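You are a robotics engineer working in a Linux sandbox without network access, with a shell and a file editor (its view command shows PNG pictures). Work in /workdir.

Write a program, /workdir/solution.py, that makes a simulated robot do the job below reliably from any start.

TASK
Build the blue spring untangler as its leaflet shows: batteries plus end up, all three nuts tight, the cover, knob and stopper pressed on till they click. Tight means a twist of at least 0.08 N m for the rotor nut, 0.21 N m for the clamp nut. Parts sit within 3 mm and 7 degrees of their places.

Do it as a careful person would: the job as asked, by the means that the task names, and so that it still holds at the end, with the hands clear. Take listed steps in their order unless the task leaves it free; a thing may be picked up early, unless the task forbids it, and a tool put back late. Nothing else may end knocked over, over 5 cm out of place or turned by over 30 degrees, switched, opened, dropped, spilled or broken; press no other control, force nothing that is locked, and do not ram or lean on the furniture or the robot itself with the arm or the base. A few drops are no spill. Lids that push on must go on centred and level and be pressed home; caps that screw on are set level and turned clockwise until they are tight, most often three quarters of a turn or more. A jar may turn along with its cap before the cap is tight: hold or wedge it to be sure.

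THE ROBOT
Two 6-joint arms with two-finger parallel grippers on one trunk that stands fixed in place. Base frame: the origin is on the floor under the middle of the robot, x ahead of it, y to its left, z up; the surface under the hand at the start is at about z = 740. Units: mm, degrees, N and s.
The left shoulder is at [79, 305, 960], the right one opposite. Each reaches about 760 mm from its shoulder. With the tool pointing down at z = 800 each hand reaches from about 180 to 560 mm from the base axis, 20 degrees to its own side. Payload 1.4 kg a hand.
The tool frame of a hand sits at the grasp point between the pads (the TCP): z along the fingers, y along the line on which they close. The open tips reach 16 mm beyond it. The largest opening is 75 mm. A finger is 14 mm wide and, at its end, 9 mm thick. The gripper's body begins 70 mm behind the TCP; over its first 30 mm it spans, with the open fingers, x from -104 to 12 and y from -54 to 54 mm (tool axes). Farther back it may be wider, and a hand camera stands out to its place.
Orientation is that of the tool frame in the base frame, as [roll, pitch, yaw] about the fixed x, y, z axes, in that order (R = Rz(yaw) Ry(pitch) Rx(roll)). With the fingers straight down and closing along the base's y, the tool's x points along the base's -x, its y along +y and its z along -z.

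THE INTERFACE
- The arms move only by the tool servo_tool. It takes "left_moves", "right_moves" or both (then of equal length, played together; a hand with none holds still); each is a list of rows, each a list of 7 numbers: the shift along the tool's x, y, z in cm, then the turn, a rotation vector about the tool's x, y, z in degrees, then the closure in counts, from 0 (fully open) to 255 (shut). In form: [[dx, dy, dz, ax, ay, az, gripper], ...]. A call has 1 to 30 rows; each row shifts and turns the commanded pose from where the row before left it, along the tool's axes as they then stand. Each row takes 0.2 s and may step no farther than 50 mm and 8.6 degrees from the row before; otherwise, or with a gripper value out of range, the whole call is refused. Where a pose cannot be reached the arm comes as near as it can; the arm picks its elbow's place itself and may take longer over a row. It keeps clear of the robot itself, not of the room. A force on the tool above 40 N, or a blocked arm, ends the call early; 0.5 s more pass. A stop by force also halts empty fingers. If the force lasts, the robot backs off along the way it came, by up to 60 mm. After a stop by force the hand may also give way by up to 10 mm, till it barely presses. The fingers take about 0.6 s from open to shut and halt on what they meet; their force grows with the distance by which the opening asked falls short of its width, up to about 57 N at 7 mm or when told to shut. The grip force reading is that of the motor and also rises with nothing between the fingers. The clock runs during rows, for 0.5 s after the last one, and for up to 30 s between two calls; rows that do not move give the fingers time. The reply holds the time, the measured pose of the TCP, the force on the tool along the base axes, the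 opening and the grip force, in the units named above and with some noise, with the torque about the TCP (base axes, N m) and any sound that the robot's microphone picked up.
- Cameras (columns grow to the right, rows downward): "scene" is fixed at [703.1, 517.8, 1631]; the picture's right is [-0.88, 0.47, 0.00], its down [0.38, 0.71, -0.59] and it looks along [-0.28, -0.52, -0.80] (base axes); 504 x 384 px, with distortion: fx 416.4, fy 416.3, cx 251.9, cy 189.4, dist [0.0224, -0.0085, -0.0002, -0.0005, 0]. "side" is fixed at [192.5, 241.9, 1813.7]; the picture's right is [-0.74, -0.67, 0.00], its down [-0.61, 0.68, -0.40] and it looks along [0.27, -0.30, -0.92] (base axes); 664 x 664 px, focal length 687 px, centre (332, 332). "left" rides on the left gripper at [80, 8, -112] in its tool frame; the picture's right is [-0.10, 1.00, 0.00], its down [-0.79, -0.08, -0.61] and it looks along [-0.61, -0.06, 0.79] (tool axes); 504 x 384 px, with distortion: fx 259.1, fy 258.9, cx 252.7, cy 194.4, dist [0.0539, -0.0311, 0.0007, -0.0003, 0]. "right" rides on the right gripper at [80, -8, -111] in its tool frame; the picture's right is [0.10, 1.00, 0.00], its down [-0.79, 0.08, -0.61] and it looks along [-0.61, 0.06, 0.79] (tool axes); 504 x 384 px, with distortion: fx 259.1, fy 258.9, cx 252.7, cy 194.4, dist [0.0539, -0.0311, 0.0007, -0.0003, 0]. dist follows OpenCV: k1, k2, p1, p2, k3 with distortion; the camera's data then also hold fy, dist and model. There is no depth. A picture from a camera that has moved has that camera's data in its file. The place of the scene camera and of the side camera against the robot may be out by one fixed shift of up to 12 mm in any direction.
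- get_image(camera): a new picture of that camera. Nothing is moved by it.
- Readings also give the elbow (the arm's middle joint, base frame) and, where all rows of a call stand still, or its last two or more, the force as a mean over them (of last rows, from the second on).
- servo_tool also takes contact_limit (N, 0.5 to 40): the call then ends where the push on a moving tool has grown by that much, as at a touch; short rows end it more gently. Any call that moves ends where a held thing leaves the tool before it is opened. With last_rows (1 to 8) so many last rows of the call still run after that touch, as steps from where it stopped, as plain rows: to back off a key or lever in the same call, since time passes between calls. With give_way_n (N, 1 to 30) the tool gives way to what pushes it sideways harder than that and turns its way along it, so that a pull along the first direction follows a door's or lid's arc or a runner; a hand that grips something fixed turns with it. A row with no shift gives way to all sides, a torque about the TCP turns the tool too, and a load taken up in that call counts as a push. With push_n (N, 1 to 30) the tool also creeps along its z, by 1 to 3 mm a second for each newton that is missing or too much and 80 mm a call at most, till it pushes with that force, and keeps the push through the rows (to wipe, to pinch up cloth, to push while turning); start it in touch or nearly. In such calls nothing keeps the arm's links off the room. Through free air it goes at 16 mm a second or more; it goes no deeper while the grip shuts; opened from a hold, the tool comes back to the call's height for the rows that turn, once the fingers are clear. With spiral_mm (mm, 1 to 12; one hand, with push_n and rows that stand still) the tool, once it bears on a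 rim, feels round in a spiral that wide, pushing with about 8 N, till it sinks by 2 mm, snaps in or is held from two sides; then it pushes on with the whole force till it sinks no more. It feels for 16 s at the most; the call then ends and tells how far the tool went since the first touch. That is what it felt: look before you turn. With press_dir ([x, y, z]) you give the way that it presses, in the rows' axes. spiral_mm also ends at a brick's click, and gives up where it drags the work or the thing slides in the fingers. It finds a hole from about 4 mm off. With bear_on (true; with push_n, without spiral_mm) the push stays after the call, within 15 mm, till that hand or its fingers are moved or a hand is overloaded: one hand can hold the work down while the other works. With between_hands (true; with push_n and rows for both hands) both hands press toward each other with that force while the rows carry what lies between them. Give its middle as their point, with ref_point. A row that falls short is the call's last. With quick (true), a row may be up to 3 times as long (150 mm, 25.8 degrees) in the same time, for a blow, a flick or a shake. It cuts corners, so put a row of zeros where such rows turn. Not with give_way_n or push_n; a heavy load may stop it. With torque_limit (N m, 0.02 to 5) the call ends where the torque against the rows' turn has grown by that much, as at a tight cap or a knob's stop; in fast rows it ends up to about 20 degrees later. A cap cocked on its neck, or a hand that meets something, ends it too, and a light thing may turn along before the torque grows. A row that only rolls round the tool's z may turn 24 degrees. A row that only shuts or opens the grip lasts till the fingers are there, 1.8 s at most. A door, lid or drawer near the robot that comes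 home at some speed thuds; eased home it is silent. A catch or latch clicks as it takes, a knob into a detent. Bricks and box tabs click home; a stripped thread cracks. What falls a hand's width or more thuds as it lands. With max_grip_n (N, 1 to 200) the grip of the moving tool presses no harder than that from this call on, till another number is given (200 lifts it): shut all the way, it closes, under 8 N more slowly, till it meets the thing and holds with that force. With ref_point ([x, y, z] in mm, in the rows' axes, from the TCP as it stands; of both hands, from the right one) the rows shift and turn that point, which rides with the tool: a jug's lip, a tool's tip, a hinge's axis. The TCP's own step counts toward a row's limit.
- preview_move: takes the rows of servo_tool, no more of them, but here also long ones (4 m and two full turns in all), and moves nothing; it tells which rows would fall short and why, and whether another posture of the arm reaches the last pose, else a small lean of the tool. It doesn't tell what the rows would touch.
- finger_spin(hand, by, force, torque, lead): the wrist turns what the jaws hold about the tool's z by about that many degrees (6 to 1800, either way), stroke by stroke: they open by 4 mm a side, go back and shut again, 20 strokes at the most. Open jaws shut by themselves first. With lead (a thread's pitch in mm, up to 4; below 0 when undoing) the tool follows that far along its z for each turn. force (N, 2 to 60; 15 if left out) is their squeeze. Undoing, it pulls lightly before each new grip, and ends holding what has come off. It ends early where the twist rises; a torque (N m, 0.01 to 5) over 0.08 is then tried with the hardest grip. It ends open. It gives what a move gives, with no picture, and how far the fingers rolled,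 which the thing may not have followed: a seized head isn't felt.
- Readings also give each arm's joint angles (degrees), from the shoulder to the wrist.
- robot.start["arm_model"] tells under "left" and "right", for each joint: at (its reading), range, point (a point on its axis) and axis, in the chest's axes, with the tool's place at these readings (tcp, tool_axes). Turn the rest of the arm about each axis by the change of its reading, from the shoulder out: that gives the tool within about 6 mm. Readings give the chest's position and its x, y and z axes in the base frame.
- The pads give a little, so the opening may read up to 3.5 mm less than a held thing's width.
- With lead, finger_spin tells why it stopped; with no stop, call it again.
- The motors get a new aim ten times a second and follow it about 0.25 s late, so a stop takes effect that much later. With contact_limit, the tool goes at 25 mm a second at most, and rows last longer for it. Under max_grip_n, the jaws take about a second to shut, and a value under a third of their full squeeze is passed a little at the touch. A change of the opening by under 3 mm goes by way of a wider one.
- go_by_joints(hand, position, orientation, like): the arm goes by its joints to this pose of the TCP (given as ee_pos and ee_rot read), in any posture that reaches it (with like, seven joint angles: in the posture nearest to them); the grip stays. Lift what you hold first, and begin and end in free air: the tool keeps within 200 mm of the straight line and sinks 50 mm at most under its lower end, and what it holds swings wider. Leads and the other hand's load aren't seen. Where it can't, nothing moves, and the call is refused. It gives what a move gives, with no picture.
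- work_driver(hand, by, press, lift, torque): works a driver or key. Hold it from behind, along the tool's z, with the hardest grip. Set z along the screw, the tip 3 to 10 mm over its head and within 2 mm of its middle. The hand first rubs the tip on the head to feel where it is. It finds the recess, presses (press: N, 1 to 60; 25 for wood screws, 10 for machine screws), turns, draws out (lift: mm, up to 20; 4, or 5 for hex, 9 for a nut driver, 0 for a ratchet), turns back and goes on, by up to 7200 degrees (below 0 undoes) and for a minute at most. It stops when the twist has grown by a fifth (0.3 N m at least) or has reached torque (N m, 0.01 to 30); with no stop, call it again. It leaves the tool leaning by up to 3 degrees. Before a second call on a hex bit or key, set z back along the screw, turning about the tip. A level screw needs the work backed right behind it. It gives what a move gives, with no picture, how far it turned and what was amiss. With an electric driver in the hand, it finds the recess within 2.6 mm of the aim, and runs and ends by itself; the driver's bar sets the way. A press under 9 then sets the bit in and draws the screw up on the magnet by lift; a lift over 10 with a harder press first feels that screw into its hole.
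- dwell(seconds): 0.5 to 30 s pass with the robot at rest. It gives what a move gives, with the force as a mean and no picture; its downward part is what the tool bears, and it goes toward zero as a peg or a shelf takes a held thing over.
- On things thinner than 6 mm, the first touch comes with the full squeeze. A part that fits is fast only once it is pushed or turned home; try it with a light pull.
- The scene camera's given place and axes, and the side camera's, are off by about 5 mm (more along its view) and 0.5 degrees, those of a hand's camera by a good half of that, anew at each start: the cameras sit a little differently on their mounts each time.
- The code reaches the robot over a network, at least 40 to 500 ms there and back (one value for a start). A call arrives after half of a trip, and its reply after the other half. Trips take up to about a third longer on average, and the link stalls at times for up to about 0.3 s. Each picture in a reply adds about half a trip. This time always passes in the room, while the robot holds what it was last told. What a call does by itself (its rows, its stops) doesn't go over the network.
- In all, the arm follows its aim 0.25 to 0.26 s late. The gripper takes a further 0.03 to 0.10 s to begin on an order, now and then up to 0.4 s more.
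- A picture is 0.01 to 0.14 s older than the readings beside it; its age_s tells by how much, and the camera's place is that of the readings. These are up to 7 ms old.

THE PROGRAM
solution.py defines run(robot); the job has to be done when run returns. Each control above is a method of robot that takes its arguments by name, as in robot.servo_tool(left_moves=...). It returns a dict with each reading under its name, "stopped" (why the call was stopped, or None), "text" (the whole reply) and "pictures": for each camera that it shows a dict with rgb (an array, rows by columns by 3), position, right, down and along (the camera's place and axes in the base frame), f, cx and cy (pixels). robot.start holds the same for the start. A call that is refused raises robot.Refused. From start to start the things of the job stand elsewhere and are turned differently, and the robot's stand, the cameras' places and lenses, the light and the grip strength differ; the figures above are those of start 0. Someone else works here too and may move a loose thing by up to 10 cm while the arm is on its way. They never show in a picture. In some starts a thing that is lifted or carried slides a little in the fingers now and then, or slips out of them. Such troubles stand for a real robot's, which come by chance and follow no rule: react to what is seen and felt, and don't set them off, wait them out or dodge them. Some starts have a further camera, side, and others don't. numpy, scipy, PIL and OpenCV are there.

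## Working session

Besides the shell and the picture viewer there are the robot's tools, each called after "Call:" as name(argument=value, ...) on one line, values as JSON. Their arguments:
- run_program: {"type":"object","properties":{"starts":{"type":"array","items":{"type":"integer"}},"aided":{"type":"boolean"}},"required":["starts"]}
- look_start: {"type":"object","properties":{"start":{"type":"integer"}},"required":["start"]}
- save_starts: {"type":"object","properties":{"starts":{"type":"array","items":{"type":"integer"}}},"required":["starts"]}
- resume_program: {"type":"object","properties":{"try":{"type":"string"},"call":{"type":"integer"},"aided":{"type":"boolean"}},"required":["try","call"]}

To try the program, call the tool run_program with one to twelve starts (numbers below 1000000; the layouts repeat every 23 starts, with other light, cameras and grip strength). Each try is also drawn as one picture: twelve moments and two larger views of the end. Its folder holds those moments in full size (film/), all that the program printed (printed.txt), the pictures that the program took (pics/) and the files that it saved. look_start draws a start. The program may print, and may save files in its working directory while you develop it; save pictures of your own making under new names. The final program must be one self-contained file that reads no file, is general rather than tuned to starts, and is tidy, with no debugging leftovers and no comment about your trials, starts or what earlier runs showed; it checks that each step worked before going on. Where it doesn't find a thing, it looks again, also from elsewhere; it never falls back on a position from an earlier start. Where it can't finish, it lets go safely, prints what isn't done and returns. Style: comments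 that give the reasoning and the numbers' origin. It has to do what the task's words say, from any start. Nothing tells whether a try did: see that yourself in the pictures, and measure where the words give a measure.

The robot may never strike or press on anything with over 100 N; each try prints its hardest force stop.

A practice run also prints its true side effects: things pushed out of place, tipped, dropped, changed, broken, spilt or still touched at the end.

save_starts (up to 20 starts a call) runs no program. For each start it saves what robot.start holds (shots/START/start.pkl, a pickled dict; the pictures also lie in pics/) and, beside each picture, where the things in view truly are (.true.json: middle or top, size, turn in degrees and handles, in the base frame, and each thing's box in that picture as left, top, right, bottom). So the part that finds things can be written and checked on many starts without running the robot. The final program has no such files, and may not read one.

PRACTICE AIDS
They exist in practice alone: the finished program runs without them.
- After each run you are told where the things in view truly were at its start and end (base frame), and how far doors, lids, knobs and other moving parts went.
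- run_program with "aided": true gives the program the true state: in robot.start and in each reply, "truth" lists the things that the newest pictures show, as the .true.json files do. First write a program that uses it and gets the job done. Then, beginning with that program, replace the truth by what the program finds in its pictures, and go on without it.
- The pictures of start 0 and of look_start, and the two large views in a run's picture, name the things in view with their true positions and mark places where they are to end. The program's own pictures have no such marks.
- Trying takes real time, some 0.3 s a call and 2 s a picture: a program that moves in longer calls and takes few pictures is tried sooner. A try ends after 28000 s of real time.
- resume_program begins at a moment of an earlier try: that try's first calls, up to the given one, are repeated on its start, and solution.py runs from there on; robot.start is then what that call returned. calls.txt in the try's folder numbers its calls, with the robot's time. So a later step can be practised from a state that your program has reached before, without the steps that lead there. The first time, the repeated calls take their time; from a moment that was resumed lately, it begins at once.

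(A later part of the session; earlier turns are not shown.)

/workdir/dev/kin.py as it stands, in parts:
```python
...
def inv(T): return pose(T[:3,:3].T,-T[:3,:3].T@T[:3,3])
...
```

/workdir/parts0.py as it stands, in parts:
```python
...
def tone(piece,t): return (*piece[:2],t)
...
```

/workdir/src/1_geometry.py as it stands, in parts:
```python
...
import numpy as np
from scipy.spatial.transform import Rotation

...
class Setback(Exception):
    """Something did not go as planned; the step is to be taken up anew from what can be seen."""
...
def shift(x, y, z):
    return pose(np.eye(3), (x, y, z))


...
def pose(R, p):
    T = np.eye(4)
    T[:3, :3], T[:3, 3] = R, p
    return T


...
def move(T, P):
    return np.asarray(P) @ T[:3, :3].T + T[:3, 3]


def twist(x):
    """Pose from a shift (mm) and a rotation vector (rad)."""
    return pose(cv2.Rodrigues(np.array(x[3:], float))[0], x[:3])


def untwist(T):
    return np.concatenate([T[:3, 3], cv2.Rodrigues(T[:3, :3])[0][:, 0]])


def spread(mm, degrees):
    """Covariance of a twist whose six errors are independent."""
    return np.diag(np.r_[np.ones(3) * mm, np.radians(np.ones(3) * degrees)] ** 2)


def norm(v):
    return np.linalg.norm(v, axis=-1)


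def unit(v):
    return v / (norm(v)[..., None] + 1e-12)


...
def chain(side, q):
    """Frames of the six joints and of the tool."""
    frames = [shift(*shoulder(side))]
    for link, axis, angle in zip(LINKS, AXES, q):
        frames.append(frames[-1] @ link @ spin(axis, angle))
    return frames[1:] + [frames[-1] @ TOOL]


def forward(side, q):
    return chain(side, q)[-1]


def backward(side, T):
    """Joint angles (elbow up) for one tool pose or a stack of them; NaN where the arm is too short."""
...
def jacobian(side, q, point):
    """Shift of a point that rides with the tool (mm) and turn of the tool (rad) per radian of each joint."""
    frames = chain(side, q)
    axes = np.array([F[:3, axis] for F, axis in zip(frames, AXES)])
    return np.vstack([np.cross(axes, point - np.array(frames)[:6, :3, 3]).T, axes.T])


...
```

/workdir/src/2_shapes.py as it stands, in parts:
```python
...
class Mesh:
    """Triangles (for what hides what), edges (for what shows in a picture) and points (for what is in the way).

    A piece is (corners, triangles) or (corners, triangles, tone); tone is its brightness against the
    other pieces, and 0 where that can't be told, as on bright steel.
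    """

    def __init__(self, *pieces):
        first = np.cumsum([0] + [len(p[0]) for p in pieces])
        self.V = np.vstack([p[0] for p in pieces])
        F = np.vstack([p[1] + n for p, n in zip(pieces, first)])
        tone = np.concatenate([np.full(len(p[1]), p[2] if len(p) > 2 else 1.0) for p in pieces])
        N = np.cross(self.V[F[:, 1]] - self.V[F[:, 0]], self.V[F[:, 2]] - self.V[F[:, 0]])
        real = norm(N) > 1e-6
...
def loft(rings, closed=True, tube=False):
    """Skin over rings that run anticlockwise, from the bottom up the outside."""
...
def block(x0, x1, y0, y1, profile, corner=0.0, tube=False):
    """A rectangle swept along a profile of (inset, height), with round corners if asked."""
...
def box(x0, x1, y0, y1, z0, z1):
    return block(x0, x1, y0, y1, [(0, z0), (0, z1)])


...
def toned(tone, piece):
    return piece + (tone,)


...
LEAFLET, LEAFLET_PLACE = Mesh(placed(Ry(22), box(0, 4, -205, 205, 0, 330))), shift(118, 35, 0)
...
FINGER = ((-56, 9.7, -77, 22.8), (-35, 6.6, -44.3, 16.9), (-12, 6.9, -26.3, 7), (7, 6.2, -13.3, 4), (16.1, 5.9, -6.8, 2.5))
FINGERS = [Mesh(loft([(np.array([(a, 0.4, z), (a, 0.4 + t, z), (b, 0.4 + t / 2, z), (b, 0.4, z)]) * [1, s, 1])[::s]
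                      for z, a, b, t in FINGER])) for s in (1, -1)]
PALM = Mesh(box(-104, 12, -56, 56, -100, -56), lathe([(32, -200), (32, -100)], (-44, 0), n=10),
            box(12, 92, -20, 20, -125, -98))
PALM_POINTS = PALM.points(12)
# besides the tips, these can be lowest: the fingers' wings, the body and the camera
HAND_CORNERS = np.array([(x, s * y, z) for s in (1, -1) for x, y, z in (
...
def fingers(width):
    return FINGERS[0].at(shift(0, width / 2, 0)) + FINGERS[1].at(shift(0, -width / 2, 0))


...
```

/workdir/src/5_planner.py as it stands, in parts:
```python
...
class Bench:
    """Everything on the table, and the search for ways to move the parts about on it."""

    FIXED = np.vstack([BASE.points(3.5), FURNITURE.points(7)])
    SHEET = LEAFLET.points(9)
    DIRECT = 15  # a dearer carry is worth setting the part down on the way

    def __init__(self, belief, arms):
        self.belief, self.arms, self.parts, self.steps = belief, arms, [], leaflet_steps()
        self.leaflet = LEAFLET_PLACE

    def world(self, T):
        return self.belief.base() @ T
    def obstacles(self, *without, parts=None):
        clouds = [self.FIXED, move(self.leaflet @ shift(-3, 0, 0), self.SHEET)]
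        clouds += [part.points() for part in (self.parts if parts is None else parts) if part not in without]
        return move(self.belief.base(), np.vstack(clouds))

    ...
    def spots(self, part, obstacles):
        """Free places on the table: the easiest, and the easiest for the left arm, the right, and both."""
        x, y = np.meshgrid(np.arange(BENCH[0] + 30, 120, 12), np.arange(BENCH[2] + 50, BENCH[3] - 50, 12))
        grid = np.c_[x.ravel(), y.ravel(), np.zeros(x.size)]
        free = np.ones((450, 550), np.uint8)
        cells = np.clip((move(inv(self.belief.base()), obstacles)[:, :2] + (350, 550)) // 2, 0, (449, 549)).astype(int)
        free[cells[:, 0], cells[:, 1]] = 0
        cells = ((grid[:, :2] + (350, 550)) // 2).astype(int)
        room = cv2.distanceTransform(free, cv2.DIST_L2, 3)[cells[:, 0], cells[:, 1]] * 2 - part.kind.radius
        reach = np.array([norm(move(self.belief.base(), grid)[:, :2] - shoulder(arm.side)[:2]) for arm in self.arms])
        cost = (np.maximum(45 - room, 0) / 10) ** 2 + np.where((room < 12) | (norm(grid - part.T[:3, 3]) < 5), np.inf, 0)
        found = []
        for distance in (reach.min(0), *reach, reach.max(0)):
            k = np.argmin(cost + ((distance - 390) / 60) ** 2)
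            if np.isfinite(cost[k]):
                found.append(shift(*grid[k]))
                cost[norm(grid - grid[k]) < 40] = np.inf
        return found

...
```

View /workdir/v/a.png

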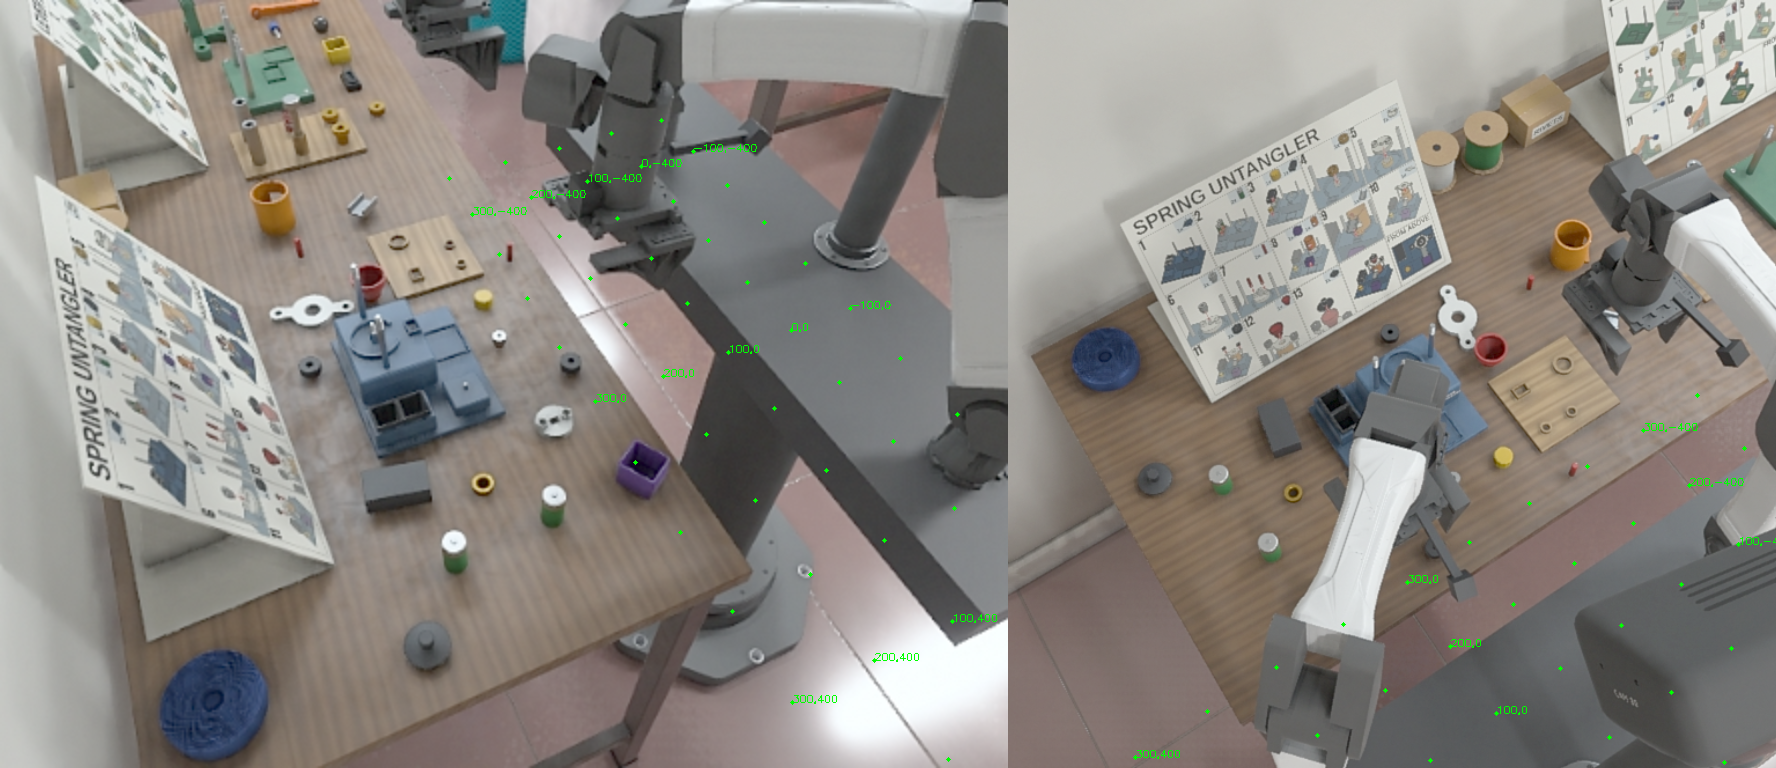

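```bash
cd /workdir; python3 - <<'E'
import pickle
st=pickle.load(open('shots/18/start.pkl','rb'))
p=st['pictures']['left'];print({k:v for k,v in p.items() if k!='rgb'});print({k:v for k,v in st.items() if k not in('pictures','text','arm_model','truth')})
E
cat > src/3_vision.py <<'E'


# ---------------------------------------------------------------- laying shapes on pictures

def camera_pose(picture):
    u, _, v = np.linalg.svd(np.c_[picture['right'], picture['down'], picture['along']])
    return pose(u @ v, picture['position'])


class View:
    """One picture with its lens. T is the camera's pose; hidden marks the pixels that are not to be used."""

    def __init__(self, picture):
        self.rgb, self.T = picture['rgb'], camera_pose(picture)
        self.f = np.array([picture['f'], picture.get('fy', picture['f'])])
        self.c = np.array([picture['cx'], picture['cy']])
        self.dist = np.array(picture.get('dist', np.zeros(5)), float)
        self.size = np.array(self.rgb.shape[1::-1])
        self.hidden = np.zeros(self.rgb.shape[:2], np.uint8)
        # the root evens out edges in light and in shade; differences of hue count double
        root = np.sqrt(cv2.GaussianBlur(self.rgb.astype(np.float32), (0, 0), 0.55) + 8) * 12
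        grey = root.mean(2, keepdims=True)
        self.img = grey * 0.7 + (root - grey) * 1.6

    def pixel(self, P):
        """Pixels of points given in the camera's frame."""
        depth = np.maximum(P[..., 2], 1.0)
        x, y = P[..., 0] / depth, P[..., 1] / depth
        k1, k2, p1, p2, k3 = self.dist
        r = np.minimum(x * x + y * y, 2.0)
        g = 1 + r * (k1 + r * (k2 + r * k3))
        return np.stack([x * g + 2 * p1 * x * y + p2 * (r + 2 * x * x),
                         y * g + p1 * (r + 2 * y * y) + 2 * p2 * x * y], -1) * self.f + self.c

    def rays(self, uv):
        """Directions in the camera's frame through pixels."""
        uv = np.atleast_2d(uv).astype(float)
        d = np.c_[(uv - self.c) / self.f, np.ones(len(uv))]
        for _ in range(3):
            d[:, :2] += (uv - self.pixel(d * 100)) / self.f
        return d

    def on_plane(self, uv, z):
        d = self.rays(uv) @ self.T[:3, :3].T
        return self.T[:3, 3] + d * ((z - self.T[2, 3]) / np.minimum(d[:, 2], -1e-3))[:, None]

    def free(self, uv):
        u, v = np.clip(uv + 0.5, 0, self.size - 1).astype(int).T
        return ((uv > 2) & (uv < self.size - 3)).all(1) & (self.hidden[v, u] == 0)

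    def outline(self, mesh, grow=0):
        """Mask of a mesh given in the camera's frame, grown by so many pixels."""
        mask = np.zeros_like(self.hidden)
        uv = np.clip(self.pixel(mesh.V) * 16, -1e5, 1e5).round().astype(np.int32)
        for face in mesh.F[((mesh.N * mesh.V[mesh.F[:, 0]]).sum(1) < 0) & (mesh.V[mesh.F, 2] > 5).all(1)]:
            cv2.fillConvexPoly(mask, uv[face], 1, 8, 4)
        return cv2.dilate(mask, cv2.getStructuringElement(cv2.MORPH_ELLIPSE, (2 * grow + 1,) * 2))


def sample(img, uv):
    uv = uv.astype(np.float32)
    return cv2.remap(img, uv[..., 0], uv[..., 1], cv2.INTER_LINEAR, borderMode=cv2.BORDER_REPLICATE)


class Scene:
    """The triangles of a mesh (camera frame) that face the camera, ready for rays."""

    def __init__(self, mesh):
        tri = mesh.V[mesh.F]
        self.faces = np.flatnonzero(((mesh.N * tri[:, 0]).sum(1) < 0) & (tri[..., 2] > 5).all(1))
        tri, self.N = tri[self.faces], mesh.N[self.faces]
        self.offset, flat = (self.N * tri[:, 0]).sum(1), tri[..., :2] / tri[..., 2:]
        self.low, self.high = flat.min(1), flat.max(1)
        self.sides = np.cross(tri, np.roll(tri, -1, 1)).transpose(1, 2, 0).astype(np.float32)

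    def cast(self, P):
        """For rays through the points P: the first face met (-1: none) and how far along that is (1: at P)."""
        face, far, flat = np.full(len(P), -1), np.full(len(P), np.inf), P[:, :2] / P[:, 2:]
        for rows in np.array_split(np.argsort(flat[:, 0]), 1 + len(P) // 150) if len(P) else ():
            near = np.flatnonzero(((self.high > flat[rows].min(0)) & (self.low < flat[rows].max(0))).all(1))
            i, k = np.nonzero((P[rows].astype(np.float32) @ self.sides[..., near] <= 0).all(0))
            i, k = rows[i], near[k]
            t = self.offset[k] / np.minimum((P[i] * self.N[k]).sum(1), -1e-9)
            order = np.argsort(-t)
            face[i[order]], far[i[order]] = self.faces[k[order]], t[order]
        return face, far


class Edges:
    """The points on a mesh's edges that the camera sees, with the brighter side where that is known.

    T is the mesh's pose in the camera's frame, others a Scene of what else is there, step the spacing in pixels.
    """

    def __init__(self, view, mesh, T, others=None, step=3.0):
        seen = mesh.at(T)
        front = (seen.N * seen.V[seen.F[:, 0]]).sum(1) < 0
        left, right = front[mesh.E[:, 2]], front[mesh.E[:, 3]]
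        A, B = seen.V[mesh.E[(left != right) | (left & right & mesh.crease), :2].T]
        length = np.minimum(norm(view.pixel(A) - view.pixel(B)), 600) * (np.minimum(A[:, 2], B[:, 2]) > 20)
        at = np.arange(step / 2, length.sum(), step)
        k = np.searchsorted(np.cumsum(length), at)
        C = B[k] + (A - B)[k] * ((np.cumsum(length)[k] - at) / length[k])[:, None]
        own, ok = Scene(seen), view.free(view.pixel(C))
        ok[ok] = (1 - own.cast(C[ok])[1]) * norm(C[ok]) < 0.6
        C = C[ok]
        self.P, self.along = move(inv(T), C), unit((B - A)[k[ok]] @ T[:3, :3])
        uv, n, _ = self.frame(view, T)

        def beside(pixels):
            return view.rays(np.vstack([uv + pixels * n, uv - pixels * n])) * np.tile(C[:, 2:], (2, 1))

        # light comes from above: a level face is about twice as bright as an upright one of the same stuff
        face = own.cast(beside(0.7))[0].reshape(2, -1)
        level = seen.N[face] @ view.T[2, :3]
        a, b = mesh.tone[face] * (0.5 + 0.5 * np.clip(level, -0.4, 1))
        inner = (face >= 0).all(0) & (mesh.stuff[face[0]] == mesh.stuff[face[1]])
        clear = np.abs(a - b) > 0.2 * np.maximum(a, b)
        self.sign = np.sign(a - b) * (inner & clear & (a * b > 0))
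        self.weight = np.select([~inner, a * b == 0, clear, level.max(0) > 0.9], [1, 0.6, 1, 0], 0.3)
        if others:
            # close beside something that stands in front, it is that thing's edge that would be found
            self.weight *= ((1 - others.cast(beside(1.8))[1].reshape(2, -1)) * C[:, 2] < 2.5).all(0)
        self.__dict__ = {name: column[self.weight > 0] for name, column in vars(self).items()}

    def frame(self, view, T):
        """Pixels, the edges' normals in the picture, and the shift along them per mm of the mesh's axes."""
        C = move(T, self.P)
        uv = view.pixel(C)
        G = np.stack([view.pixel(C + 0.1 * axis) - uv for axis in T[:3, :3].T], 2) * 10
        n = unit(np.einsum('nij,nj->ni', G, self.along))[:, ::-1] * [-1, 1]
        return uv, n, np.einsum('ni,nij->nj', n, G)

    def peaks(self, view, uv, n, reach):
        """Along each normal: the offsets (px) of the sharpest changes of colour, and their strengths."""
        s = np.arange(-reach - 1, reach + 1.01, 0.5)
        line = uv[:, None] + s[None, :, None] * n[:, None]
        profile = sum(sample(view.img, line + k * (n[:, None, ::-1] * [1, -1])) for k in (-1.2, 0, 1.2)) / 3
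        step = profile[:, 2:] - profile[:, :-2]
        g = norm(step) * (step.sum(2) * self.sign[:, None] >= 0)
        a, b, c = g[:, :-2], g[:, 1:-1], g[:, 2:]
        peak = (b > a) & (b >= c)
        return s[2:-2] + 0.25 * (a - c) / np.minimum(a - 2 * b + c, -1e-6) * peak, b * peak


class Fit:
    """The pose T of a mesh in the camera's frame that lays its edges on the picture's.

    expected and doubt (a covariance) say where it should be; the search begins at start, sigmas pixels wide.
    H is the information that the picture gave, count the number of edge points, share the part of them that
    found an edge, and proof that share with weak edges counting less.
    """

    def __init__(self, view, mesh, expected, doubt, others=None, start=None, sigmas=(3, 2, 1.2, 0.7), step=3.0):
        self.T, self.H = expected if start is None else start, np.zeros((6, 6))
        self.share = self.proof = self.count = 0
        prior = np.linalg.inv(doubt)
        for turn, sigma in enumerate(sigmas):
            if turn % 2 == 0:
                edges = Edges(view, mesh, self.T, others, step)
            if len(edges.P) < 8:
                return
            uv, n, G = edges.frame(view, self.T)
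            where, power = edges.peaks(view, uv, n, math.ceil(2.5 * sigma))
            like = power ** 2 / (power ** 2 + 25) * np.sqrt(power / 10)
            J, gap, x = np.c_[G, np.cross(edges.P, G)], untwist(inv(expected) @ self.T), np.zeros(6)
            for k in range(5):
                miss = where - (J @ x)[:, None]
                w = like * np.exp(-0.5 * (miss / (sigma * (1 - 0.08 * k))) ** 2)
                mass = w.sum(1)
                # neighbouring points err together, hence one pixel for each and not the 0.3 that they scatter
                weight = mass / (mass + 0.3) * edges.weight * step / 3 / max(sigma, 1.0)
                H = J.T @ (J * weight[:, None])
                x += np.linalg.solve(H + prior, J.T @ (weight * (w * miss).sum(1) / (mass + 1e-9)) - prior @ (gap + x))
            self.T = self.T @ twist(x)
        found = (power * (np.abs(miss) < 0.9)).max(1)
        self.H, self.count = H, len(found)
        self.share = np.average(found > 2.5, weights=edges.weight)
        self.proof = np.average(found ** 2 / (found ** 2 + 16), weights=edges.weight)


def best_shift(view, mesh, T, reach, others=None):
    """The pose T as seen with the camera turned (by up to reach px) so that most edges lie on edges of their direction."""
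    edges = Edges(view, mesh, T, others, 4.0)
    if len(edges.P) < 8:
        return T
    if not hasattr(view, 'steep'):
        soft = cv2.GaussianBlur(view.img, (0, 0), 0.8)
        gx, gy = cv2.Sobel(soft, -1, 1, 0, scale=0.125), cv2.Sobel(soft, -1, 0, 1, scale=0.125)
        g = [norm(gx * math.cos(a) + gy * math.sin(a)) for a in np.arange(8) * math.pi / 8]
        g = [np.maximum(g[k] - g[k - 4], 0) for k in range(8)]
        view.steep = np.array([cv2.GaussianBlur(x / (x + 4) * (view.hidden == 0), (0, 0), 1.0) for x in g], np.float32)
    uv, n, _ = edges.frame(view, T)
    padded, side = np.pad(view.steep, ((0, 0), (reach, reach), (reach, reach))), 2 * reach + 1
    score = np.zeros((side, side), np.float32)
    for k, (u, v) in zip(np.round(np.arctan2(n[:, 1], n[:, 0]) / (math.pi / 8)).astype(int) % 8, uv.round().astype(int)):
        score += padded[k, v:v + side, u:u + side]
    v, u = np.unravel_index(np.argmax(score), score.shape)
    a, b = unit(view.rays([uv.mean(0), uv.mean(0) + (u - reach, v - reach)]))
    return twist(np.r_[0, 0, 0, np.cross(a, b)]) @ T
E
cat > v3.py <<'E'
import pickle,time
for f in ('1_geometry','2_shapes','3_vision'): exec(open(f'src/{f}.py').read())
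st,LOG,FR=pickle.load(open('runs/008_start2/log.pkl','rb'))
def tool_of(r,h): return pose(Rotation.from_euler('xyz',r[h+'_ee_rot'],degrees=True).as_matrix(),r[h+'_ee_pos'])
ims=[]
for hh in ('left','right'):
  TC=inv(tool_of(st,hh))@camera_pose(st['pictures'][hh])
  for h,tag,r,pic,n in LOG:
    if tag!='finger' or h!=hh or len(ims)>=(3 if hh=='left' else 6): continue
    w=r[h+'_width'];v=View(pic);v.hidden[240:]=1
    f=Fit(v,fingers(w),inv(TC),spread(3,.5));print(h,w,f.share,f.count)
    im=(255*(v.rgb/255.)**.6).astype('uint8')[...,::-1].copy()
    m=v.outline((fingers(w)+PALM).at(f.T));c,_=cv2.findContours(m,cv2.RETR_LIST,cv2.CHAIN_APPROX_NONE);cv2.drawContours(im,c,-1,(0,255,0));ims.append(im)
cv2.imwrite('v/a.png',np.vstack([np.hstack(ims[:3]),np.hstack(ims[3:6])]))
E
python3 v3.py
```

```text
{'position': array([ 191.9,   23.6, 1085.4]), 'right': array([0.1038, 0.9947, 0.001 ]), 'down': array([ 0.7759, -0.0816,  0.6257]), 'along': array([ 0.6224, -0.0641, -0.7801]), 'f': 259.1, 'cx': 252.7, 'cy': 194.4, 'fy': 258.9, 'dist': array([ 0.0539, -0.0311,  0.0007, -0.0003,  0.    ]), 'model': 'radial', 'age_s': 0.044}
{'stopped': None, 'time_s': 0.0, 'left_ee_pos': [275.1, 15.6, 975.2], 'left_ee_rot': [-179.9, 1.0, 179.7], 'left_wrist_force': [-0.5, 0.2, -0.2], 'left_ft_torque': [0.04, 0.0, 0.01], 'left_width': 75.3, 'left_grasp_force': 0.0, 'left_joint angles': [48.0, 24.6, 0.0, 75.4, 79.2, 90.7, 47.6], 'left_elbow': [145.9, 202.1, 1200.1], 'right_ee_pos': [314.6, -332.8, 1012.4], 'right_ee_rot': [-179.7, 0.6, -179.2], 'right_wrist_force': [0.2, -0.2, -0.3], 'right_ft_torque': [-0.04, 0.0, 0.01], 'right_width': 75.1, 'right_grasp_force': 0.0, 'right_joint angles': [-6.0, 6.0, 0.0, 90.8, 82.6, 90.2, -6.9], 'right_elbow': [106.2, -306.6, 1222.0], 'chest position': [-0.1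, -0.1, 960.1], 'chest axes': [[1.0, 0.0, 0.0], [0.0, 1.0, 0.0], [0.0, 0.0, 1.0]]}
left 75.0 0.7067307692307693 208
left 60.1 0.7227722772277227 202
left 45.9 0.7272727272727273 198
right 74.8 0.5978835978835979 189
right 60.1 0.6703296703296703 182
right 45.8 0.6853932584269663 178
```

View /workdir/v/a.png

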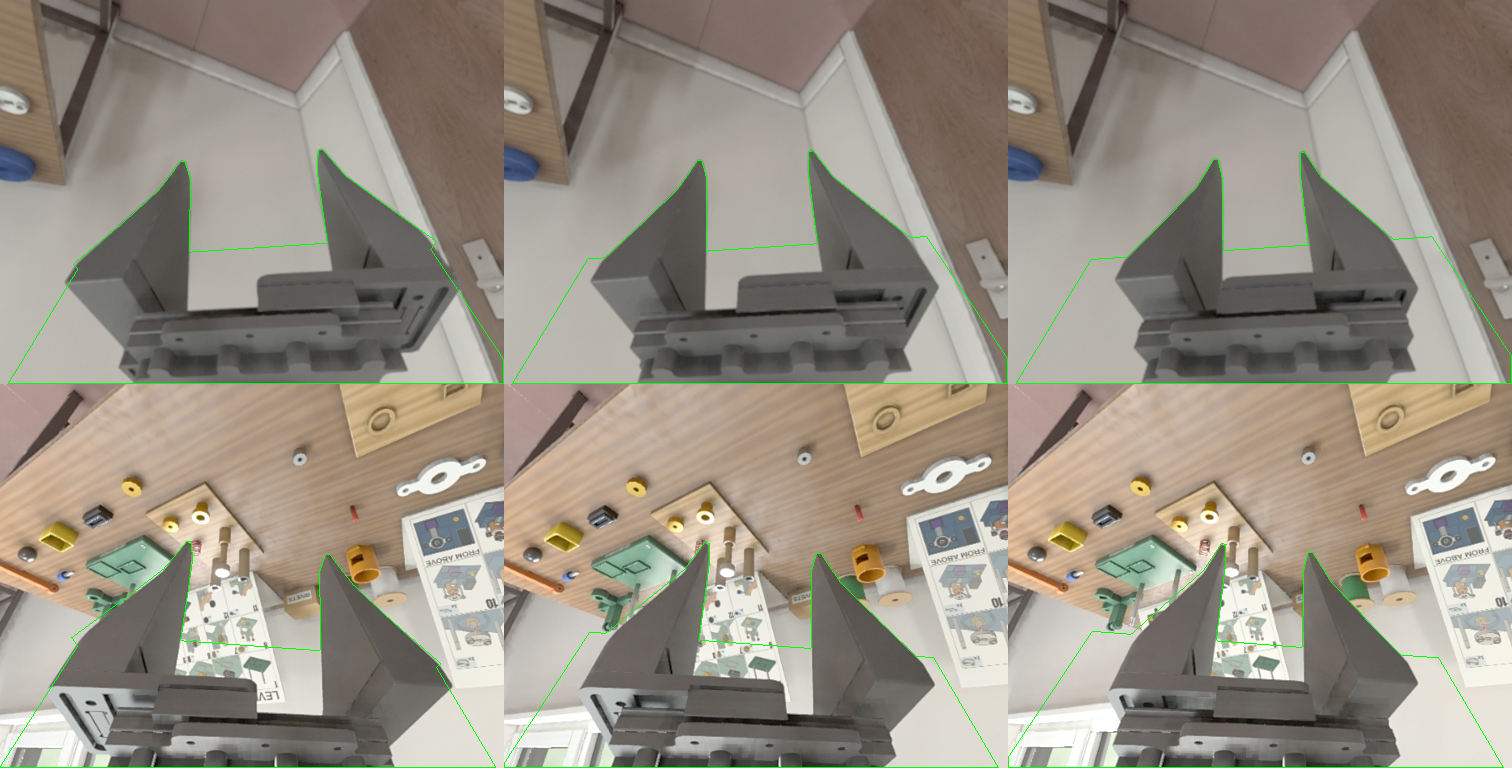

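```bash
cd /workdir; python3 - <<'E'
import re
s=open('src/2_shapes.py').read()
s=s.replace("""    other pieces, and 0 where that can't be told, as on bright steel.
""","""    other pieces: 0 where that can't be told, as on bright steel, and -1 where only the outline is known.
""")
s=s.replace("""FINGERS = [Mesh(loft([(np.array([(a, 0.4, z), (a, 0.4 + t, z), (b, 0.4 + t / 2, z), (b, 0.4, z)]) * [1, s, 1])[::s]
                      for z, a, b, t in FINGER])) for s in (1, -1)]""","""FINGERS = [Mesh(toned(-1, loft([np.array([(a, s * 0.4, z), (a, s * (0.4 + t), z), (b, s * (0.4 + t / 2), z), (b, s * 0.4, z)])[::s]
                                for z, a, b, t in FINGER]))) for s in (1, -1)]""")
s=s.replace("""PALM_POINTS = PALM.points(12)
""","""# the forearm and the wrist, drawn large, in the frames of the elbow and the wrist's pitch
LIMBS = {2: Mesh(box(0, 290, -42, 42, 15, 100)), 3: Mesh(box(-50, 50, -55, 55, -110, 40))}
# the robot's own slab under the shoulders, as the fixed cameras show it
SLAB = Mesh(box(100, 184, -435, 435, 838, 884))
""")
open('src/2_shapes.py','w').write(s)
s=open('src/3_vision.py').read()
s=s.replace("np.select([~inner, a * b == 0, clear, level.max(0) > 0.9], [1, 0.6, 1, 0], 0.3)","np.select([~inner, a < 0, a * b == 0, clear, level.max(0) > 0.9], [1, 0, 0.6, 1, 0], 0.3)")
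open('src/3_vision.py','w').write(s)
s=open('src/1_geometry.py').read()
s=s.replace("from scipy.spatial.transform","from scipy.spatial import cKDTree\nfrom scipy.spatial.transform")
s=s.replace('''def spread(mm''','''def adjoint(T):
    """Takes a twist from the frame T to the frame that T is given in."""
    R = T[:3, :3]
    return np.block([[R, np.cross(T[:3, 3], R.T).T], [np.zeros((3, 3)), R]])


def spread(mm''')
open('src/1_geometry.py','w').write(s)
s=open('src/5_planner.py').read()
s=s.replace("        return move(self.belief.base(), np.vstack(clouds))","        return np.vstack([move(self.belief.base(), np.vstack(clouds)), self.ROBOT])")
s=s.replace("    SHEET = LEAFLET.points(9)","    SHEET, ROBOT = LEAFLET.points(9), SLAB.points(12)")
s=s.replace("cells = np.clip((move(inv(self.belief.base()), obstacles)","cells = np.clip((move(inv(self.belief.base()), obstacles)")
open('src/5_planner.py','w').write(s)
E
cat > src/4_arms.py <<'E'


# ---------------------------------------------------------------- what is believed

class Estimate:
    """A pose T, and how its twist depends (J) on the errors of the belief."""

    def __init__(self, T, J):
        self.T, self.J = T, J

    def __matmul__(self, other):
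        T, J = (other.T, other.J) if isinstance(other, Estimate) else (other, 0)
        return Estimate(self.T @ T, adjoint(inv(T)) @ self.J + J)

    def inv(self):
        return Estimate(inv(self.T), -adjoint(self.T) @ self.J)


class Belief:
    """A Kalman filter over the base's pose, the pose of the part that is being dealt with, and each arm's errors.

    An arm reads its joints wrong by fixed offsets, its camera sits a little off on the hand (mount), and what
    is left over (play) changes as the arm moves.
    """

    NAMES = ['base', 'part'] + [(hand, what) for hand in ('left', 'right') for what in ('offsets', 'mount', 'play')]

    def __init__(self):
        self.rows = {name: slice(6 * k, 6 * k + 6) for k, name in enumerate(self.NAMES)}
        self.value = {name: np.zeros(6) if 'offsets' in name else np.eye(4) for name in self.NAMES}
        self.P = np.zeros((6 * len(self.NAMES),) * 2)

    def __getitem__(self, name):
        return Estimate(self.value[name], np.eye(len(self.P))[self.rows[name]])

    def base(self):
        return self.value['base']

    def blur(self, name, doubt, keep=1.0):
        rows = self.rows[name]
        self.P[rows] *= keep
        self.P[:, rows] *= keep
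        self.P[rows, rows] += doubt

    def reset(self, name, value, doubt):
        self.value[name] = value
        self.blur(name, doubt, 0.0)

    def doubt(self, estimate):
        return estimate.J @ self.P @ estimate.J.T

    def learn(self, predict, fit, doubt):
        """Take in a fit that began from predict() with this doubt; large corrections need a second pass."""
        J, done = predict().J, np.zeros(len(self.P))
        gain = self.P @ J.T @ np.linalg.inv(doubt)
        for _ in range(3):
            change = gain @ (untwist(inv(predict().T) @ fit.T) + J @ done) - done
            done += change
            for name, rows in self.rows.items():
                old = self.value[name]
                self.value[name] = old + np.degrees(change[rows]) if old.ndim == 1 else old @ twist(change[rows])
        self.P -= self.P @ J.T @ np.linalg.solve(np.eye(6) + fit.H @ doubt, fit.H @ J @ self.P)
        self.P = (self.P + self.P.T) / 2


# ---------------------------------------------------------------- an arm

class Arm:
    """Moves one arm by its joints. q are the joint angles as read, aim the pose last asked for.

    The joints are springs with friction; STIFFNESS (N mm per radian) and STICK (degrees that a joint stays behind)
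    were measured on the robot. Shaking the aim to and fro by a little more than STICK frees them.
    """

    STIFFNESS = np.array([80e3, 80e3, 80e3, 10e3, 10e3, 10e3])
    STICK = np.array([0.26, 0.82, -0.55, 0.6, 0.55, 0.45])
    DYING = (1.8, 1.8, 1.7, 1.6, 1.5, 1.35, 1.2, 1.05, 0)
    PLAY = spread(0.8, 0.25)
    CLOUDS = [mesh.points(step) for mesh, step in ((FINGERS[0], 9), (FINGERS[1], 9), (PALM, 18), (LIMBS[2], 35), (LIMBS[3], 30))]

    def __init__(self, robot, belief, hand):
        self.robot, self.belief, self.hand, self.side = robot, belief, hand, 1 if hand == 'left' else -1
        self.opening, self.squeeze, self.aim, self.sag, self.q = 75, 200, None, np.zeros(6), None
        self.note(robot.start)
        self.lens = inv(self.reading(robot.start)) @ camera_pose(robot.start['pictures'][hand])
        belief.reset((hand, 'offsets'), np.zeros(6), np.diag(np.radians([1, 1, 1, 2.5, 2.5, 2.5]) ** 2))
        belief.reset((hand, 'mount'), np.eye(4), spread(3, 0.35))
        belief.reset((hand, 'play'), np.eye(4), self.PLAY)

    def reading(self, reply):
        return pose(Rotation.from_euler('xyz', reply[self.hand + '_ee_rot'], degrees=True).as_matrix(), reply[self.hand + '_ee_pos'])

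    def note(self, reply):
        self.reply, self.width = reply, reply[self.hand + '_width']
        self.arrive(self.reading(reply))

    def arrive(self, T):
        """What was known of the play fades over about 120 mm or 25 degrees; the shoulder's yaw has backlash besides."""
        q = backward(self.side, T)
        if np.isnan(q).any():
            return
        if self.q is not None:
            step, name = untwist(inv(forward(self.side, self.q)) @ T), (self.hand, 'play')
            keep = math.exp(-norm(step[:3]) / 120 - math.degrees(norm(step[3:])) / 25)
            slack = self.tool().J[:, self.belief.rows[self.hand, 'offsets']][:, 0] * math.radians(min(abs(q[0] - self.q[0]), 0.15))
            self.belief.value[name] = twist(keep * untwist(self.belief.value[name]))
            self.belief.blur(name, (1 - keep ** 2) * self.PLAY + np.outer(slack, slack), keep)
        self.q = q

    def tool(self, q=None):
        """Where the tool truly is, now or at the reading q."""
        offsets = self.belief[self.hand, 'offsets']
        true = (self.q if q is None else q) + offsets.T
        T = forward(self.side, true)
        J = np.kron(np.eye(2), T[:3, :3].T) @ jacobian(self.side, true, T[:3, 3])
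        return Estimate(T, J @ offsets.J) @ self.belief[self.hand, 'play']

    def camera(self, q=None):
        return self.tool(q) @ self.lens @ self.belief[self.hand, 'mount']

    def joints(self, T):
        """The readings at which the tool truly has the pose (or poses) T."""
        return backward(self.side, T @ inv(self.belief.value[self.hand, 'play'])) - self.belief.value[self.hand, 'offsets']

    def frames(self, q):
        frames = chain(self.side, q + self.belief.value[self.hand, 'offsets'])
        return frames[-1] @ self.belief.value[self.hand, 'play'], frames[2], frames[3]

    def mesh(self, q=None):
        tool, elbow, wrist = self.frames(self.q if q is None else q)
        return (fingers(self.width) + PALM).at(tool) + LIMBS[2].at(elbow) + LIMBS[3].at(wrist)

    def points(self, q=None):
        tool, elbow, wrist = self.frames(self.q if q is None else q)
        jaw = shift(0, self.width / 2, 0)
        return np.vstack([move(T, cloud) for T, cloud in zip((tool @ jaw, tool @ inv(jaw), tool, elbow, wrist), self.CLOUDS)])

    def view(self):
        view = View(self.robot.get_image(camera=self.hand)['pictures'][self.hand])
        self.arrive(view.T @ inv(self.lens))
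        view.T = self.camera().T
        return view

    def take_aim(self):
        """Rows count from the last aim, which is not known at the start nor after a stop: set it to where the arm is."""
        self.aim = forward(self.side, self.q)
        q, s = self.q, self.side
        self.note(self.robot.go_by_joints(hand=self.hand, position=self.aim[:3, 3].tolist(),
                                          orientation=Rotation.from_matrix(self.aim[:3, :3]).as_euler('xyz', degrees=True).tolist(),
                                          like=[-s * q[0], q[1], 0, q[2], q[3], 90 + s * q[4], s * q[5]]))

    def send(self, way, pace=1.0, **options):
        """Aim at these joint angles in turn, a row or more for each; pace 1 is 40 mm or 8 degrees a row."""
        if self.aim is None:
            self.take_aim()
        aims, last = [], backward(self.side, self.aim)
        for q in way:
            far = max(norm(jacobian(self.side, x, forward(self.side, x)[:3, 3])[:3] @ np.radians(q - last)) for x in (last, q))
            turn = max(norm(jacobian(self.side, x, 0)[3:] @ (q - last)) for x in (last, q))
            n = max(math.ceil(max(far / 40, turn / 7.5, np.abs(q - last).max() / 10) / pace), 1)
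            aims += [forward(self.side, last + (q - last) * k / n) for k in range(1, n + 1)]
            last = q
        steps = [untwist(inv(a) @ b) for a, b in zip([self.aim] + aims, aims)]
        rows = [[*(x[:3] / 10).tolist(), *np.degrees(x[3:]).tolist(), round(255 * (1 - self.opening / 75))] for x in steps]
        heard = ''
        for first in range(0, len(rows), 30):
            self.note(self.robot.servo_tool(**{self.hand + '_moves': rows[first:first + 30]}, max_grip_n=self.squeeze, **options))
            heard += self.reply['text']
            if self.reply['stopped']:
                self.aim = None
                raise Setback(f"the {self.hand} arm was stopped: {self.reply['stopped']}")
            self.aim = aims[:first + 30][-1]
        return heard

    def shaken(self, way, strengths, joints=1):
        return [q + self.sag + self.STICK * joints * strength * (-1) ** k for k, (q, strength) in enumerate(zip(way, strengths))]

    def miss(self, q):
        """How far the tool is from where it would be at the reading q (mm)."""
        return norm((forward(self.side, q) - forward(self.side, self.q))[:3, 3])

    def settle(self, q, within=1.0, via=(), pace=1.0, joints=1):
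        """Come to rest at the reading q, in free air; what is missing, as under a part's weight, is added to the aim."""
        for _ in range(4):
            self.send([x + self.sag for x in via] + self.shaken([q] * 9, self.DYING, joints), pace)
            if self.miss(q) < within:
                return
            via, self.sag = (), np.clip(self.sag + 0.6 * (q - self.q) * joints, -1.5, 1.5)
        if self.miss(q) > within + 4:
            self.aim = None
            raise Setback(f'the {self.hand} arm does not get where it is sent')

    def line(self, T, step=8.0):
        """Readings along the straight way from here to the tool pose T."""
        here = self.tool().T
        x = untwist(inv(here) @ T)
        n = math.ceil(max(norm(x[:3]), 150 * norm(x[3:])) / step + 1e-6)
        way = self.joints(np.array([here @ twist(x * k / n) for k in range(1, n + 1)]))
        if not np.isfinite(way).all():
            raise Setback('out of reach')
        return way

    def glide(self, T, step=8.0, within=1.0):
        """Straight to the tool pose T, shaking on the way so that friction doesn't bend the line."""
        way = self.line(T, step)
        self.settle(way[-1], within, [q - self.sag for q in self.shaken(way[:-1], [1.4] * len(way))])

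    def grip(self, opening, squeeze=200):
        self.opening, self.squeeze = opening, squeeze
        if self.aim is None:
            self.take_aim()
        return self.send([backward(self.side, self.aim)])

    def straining(self, force, point):
        """How far the aim must lie beyond a posture for the arm to push with this force at this point."""
        return np.degrees(jacobian(self.side, self.q, point)[:3].T @ force / self.STIFFNESS)
E
grep -n "click\|sound\|heard" -i runs/00*/calls.txt | head -3; python3 - <<'E'
import pickle
st,LOG,FR=pickle.load(open('/workdir/runs/008_start2/log.pkl','rb'))
print(st['text'][:1500])
E
head -c 700 runs/008_start2/calls.txt
```

```text
time_s: 0.0
left_ee_pos: [304.3, 388.4, 973.5]
left_ee_rot: [179.1, -0.9, -179.8]
left_wrist_force: [-0.1, 0.9, 0.2]
left_ft_torque: [0.06, -0.01, 0.01]
left_width: 75.0
left_grasp_force: 0.1
left_joint angles: [-16.5, 7.0, 0.0, 98.9, 74.8, 91.1, -16.3]
left_elbow: [109.3, 314.4, 1222.6]
right_ee_pos: [295.2, -310.9, 974.6]
right_ee_rot: [179.5, 1.2, -179.2]
right_wrist_force: [0.4, 0.5, -0.3]
right_ft_torque: [0.03, -0.05, 0.03]
right_width: 74.8
right_grasp_force: 0.0
right_joint angles: [-2.5, 0.6, 0.0, 105.1, 73.3, 89.4, -3.2]
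right_elbow: [81.4, -301.7, 1223.8]
chest position: [0.0, 0.0, 960.2]
chest axes: [[1.0, 0.0, 0.0], [0.0, 1.0, 0.0], [0.0, 0.0, 1.0]]
1 1.1 s go_by_joints
2 2.8 s servo_tool
3 2.9 s get_image
4 4.9 s servo_tool
5 5.0 s get_image
6 7.0 s servo_tool
7 7.1 s get_image
8 9.1 s servo_tool
9 9.2 s get_image
10 11.2 s servo_tool
11 11.3 s get_image
12 13.2 s servo_tool
13 13.4 s get_image
14 14.7 s go_by_joints
15 16.4 s servo_tool
16 16.5 s get_image
17 18.5 s servo_tool
18 18.6 s get_image
19 20.6 s servo_tool
20 20.8 s get_image
21 22.7 s servo_tool
22 22.9 s get_image
23 24.8 s servo_tool
24 24.9 s get_image
25 26.9 s servo_tool
26 27.0 s get_image
27 28.3 s go_by_joints
28 29.6 s servo_tool
29 30.9 s servo_tool
30 32.1 s servo_tool
31 33.4 s servo_tool
32 34.7 s servo_tool
33 36.0 s servo_tool
34 37.2 s servo_tool
35 38.3 s 
```

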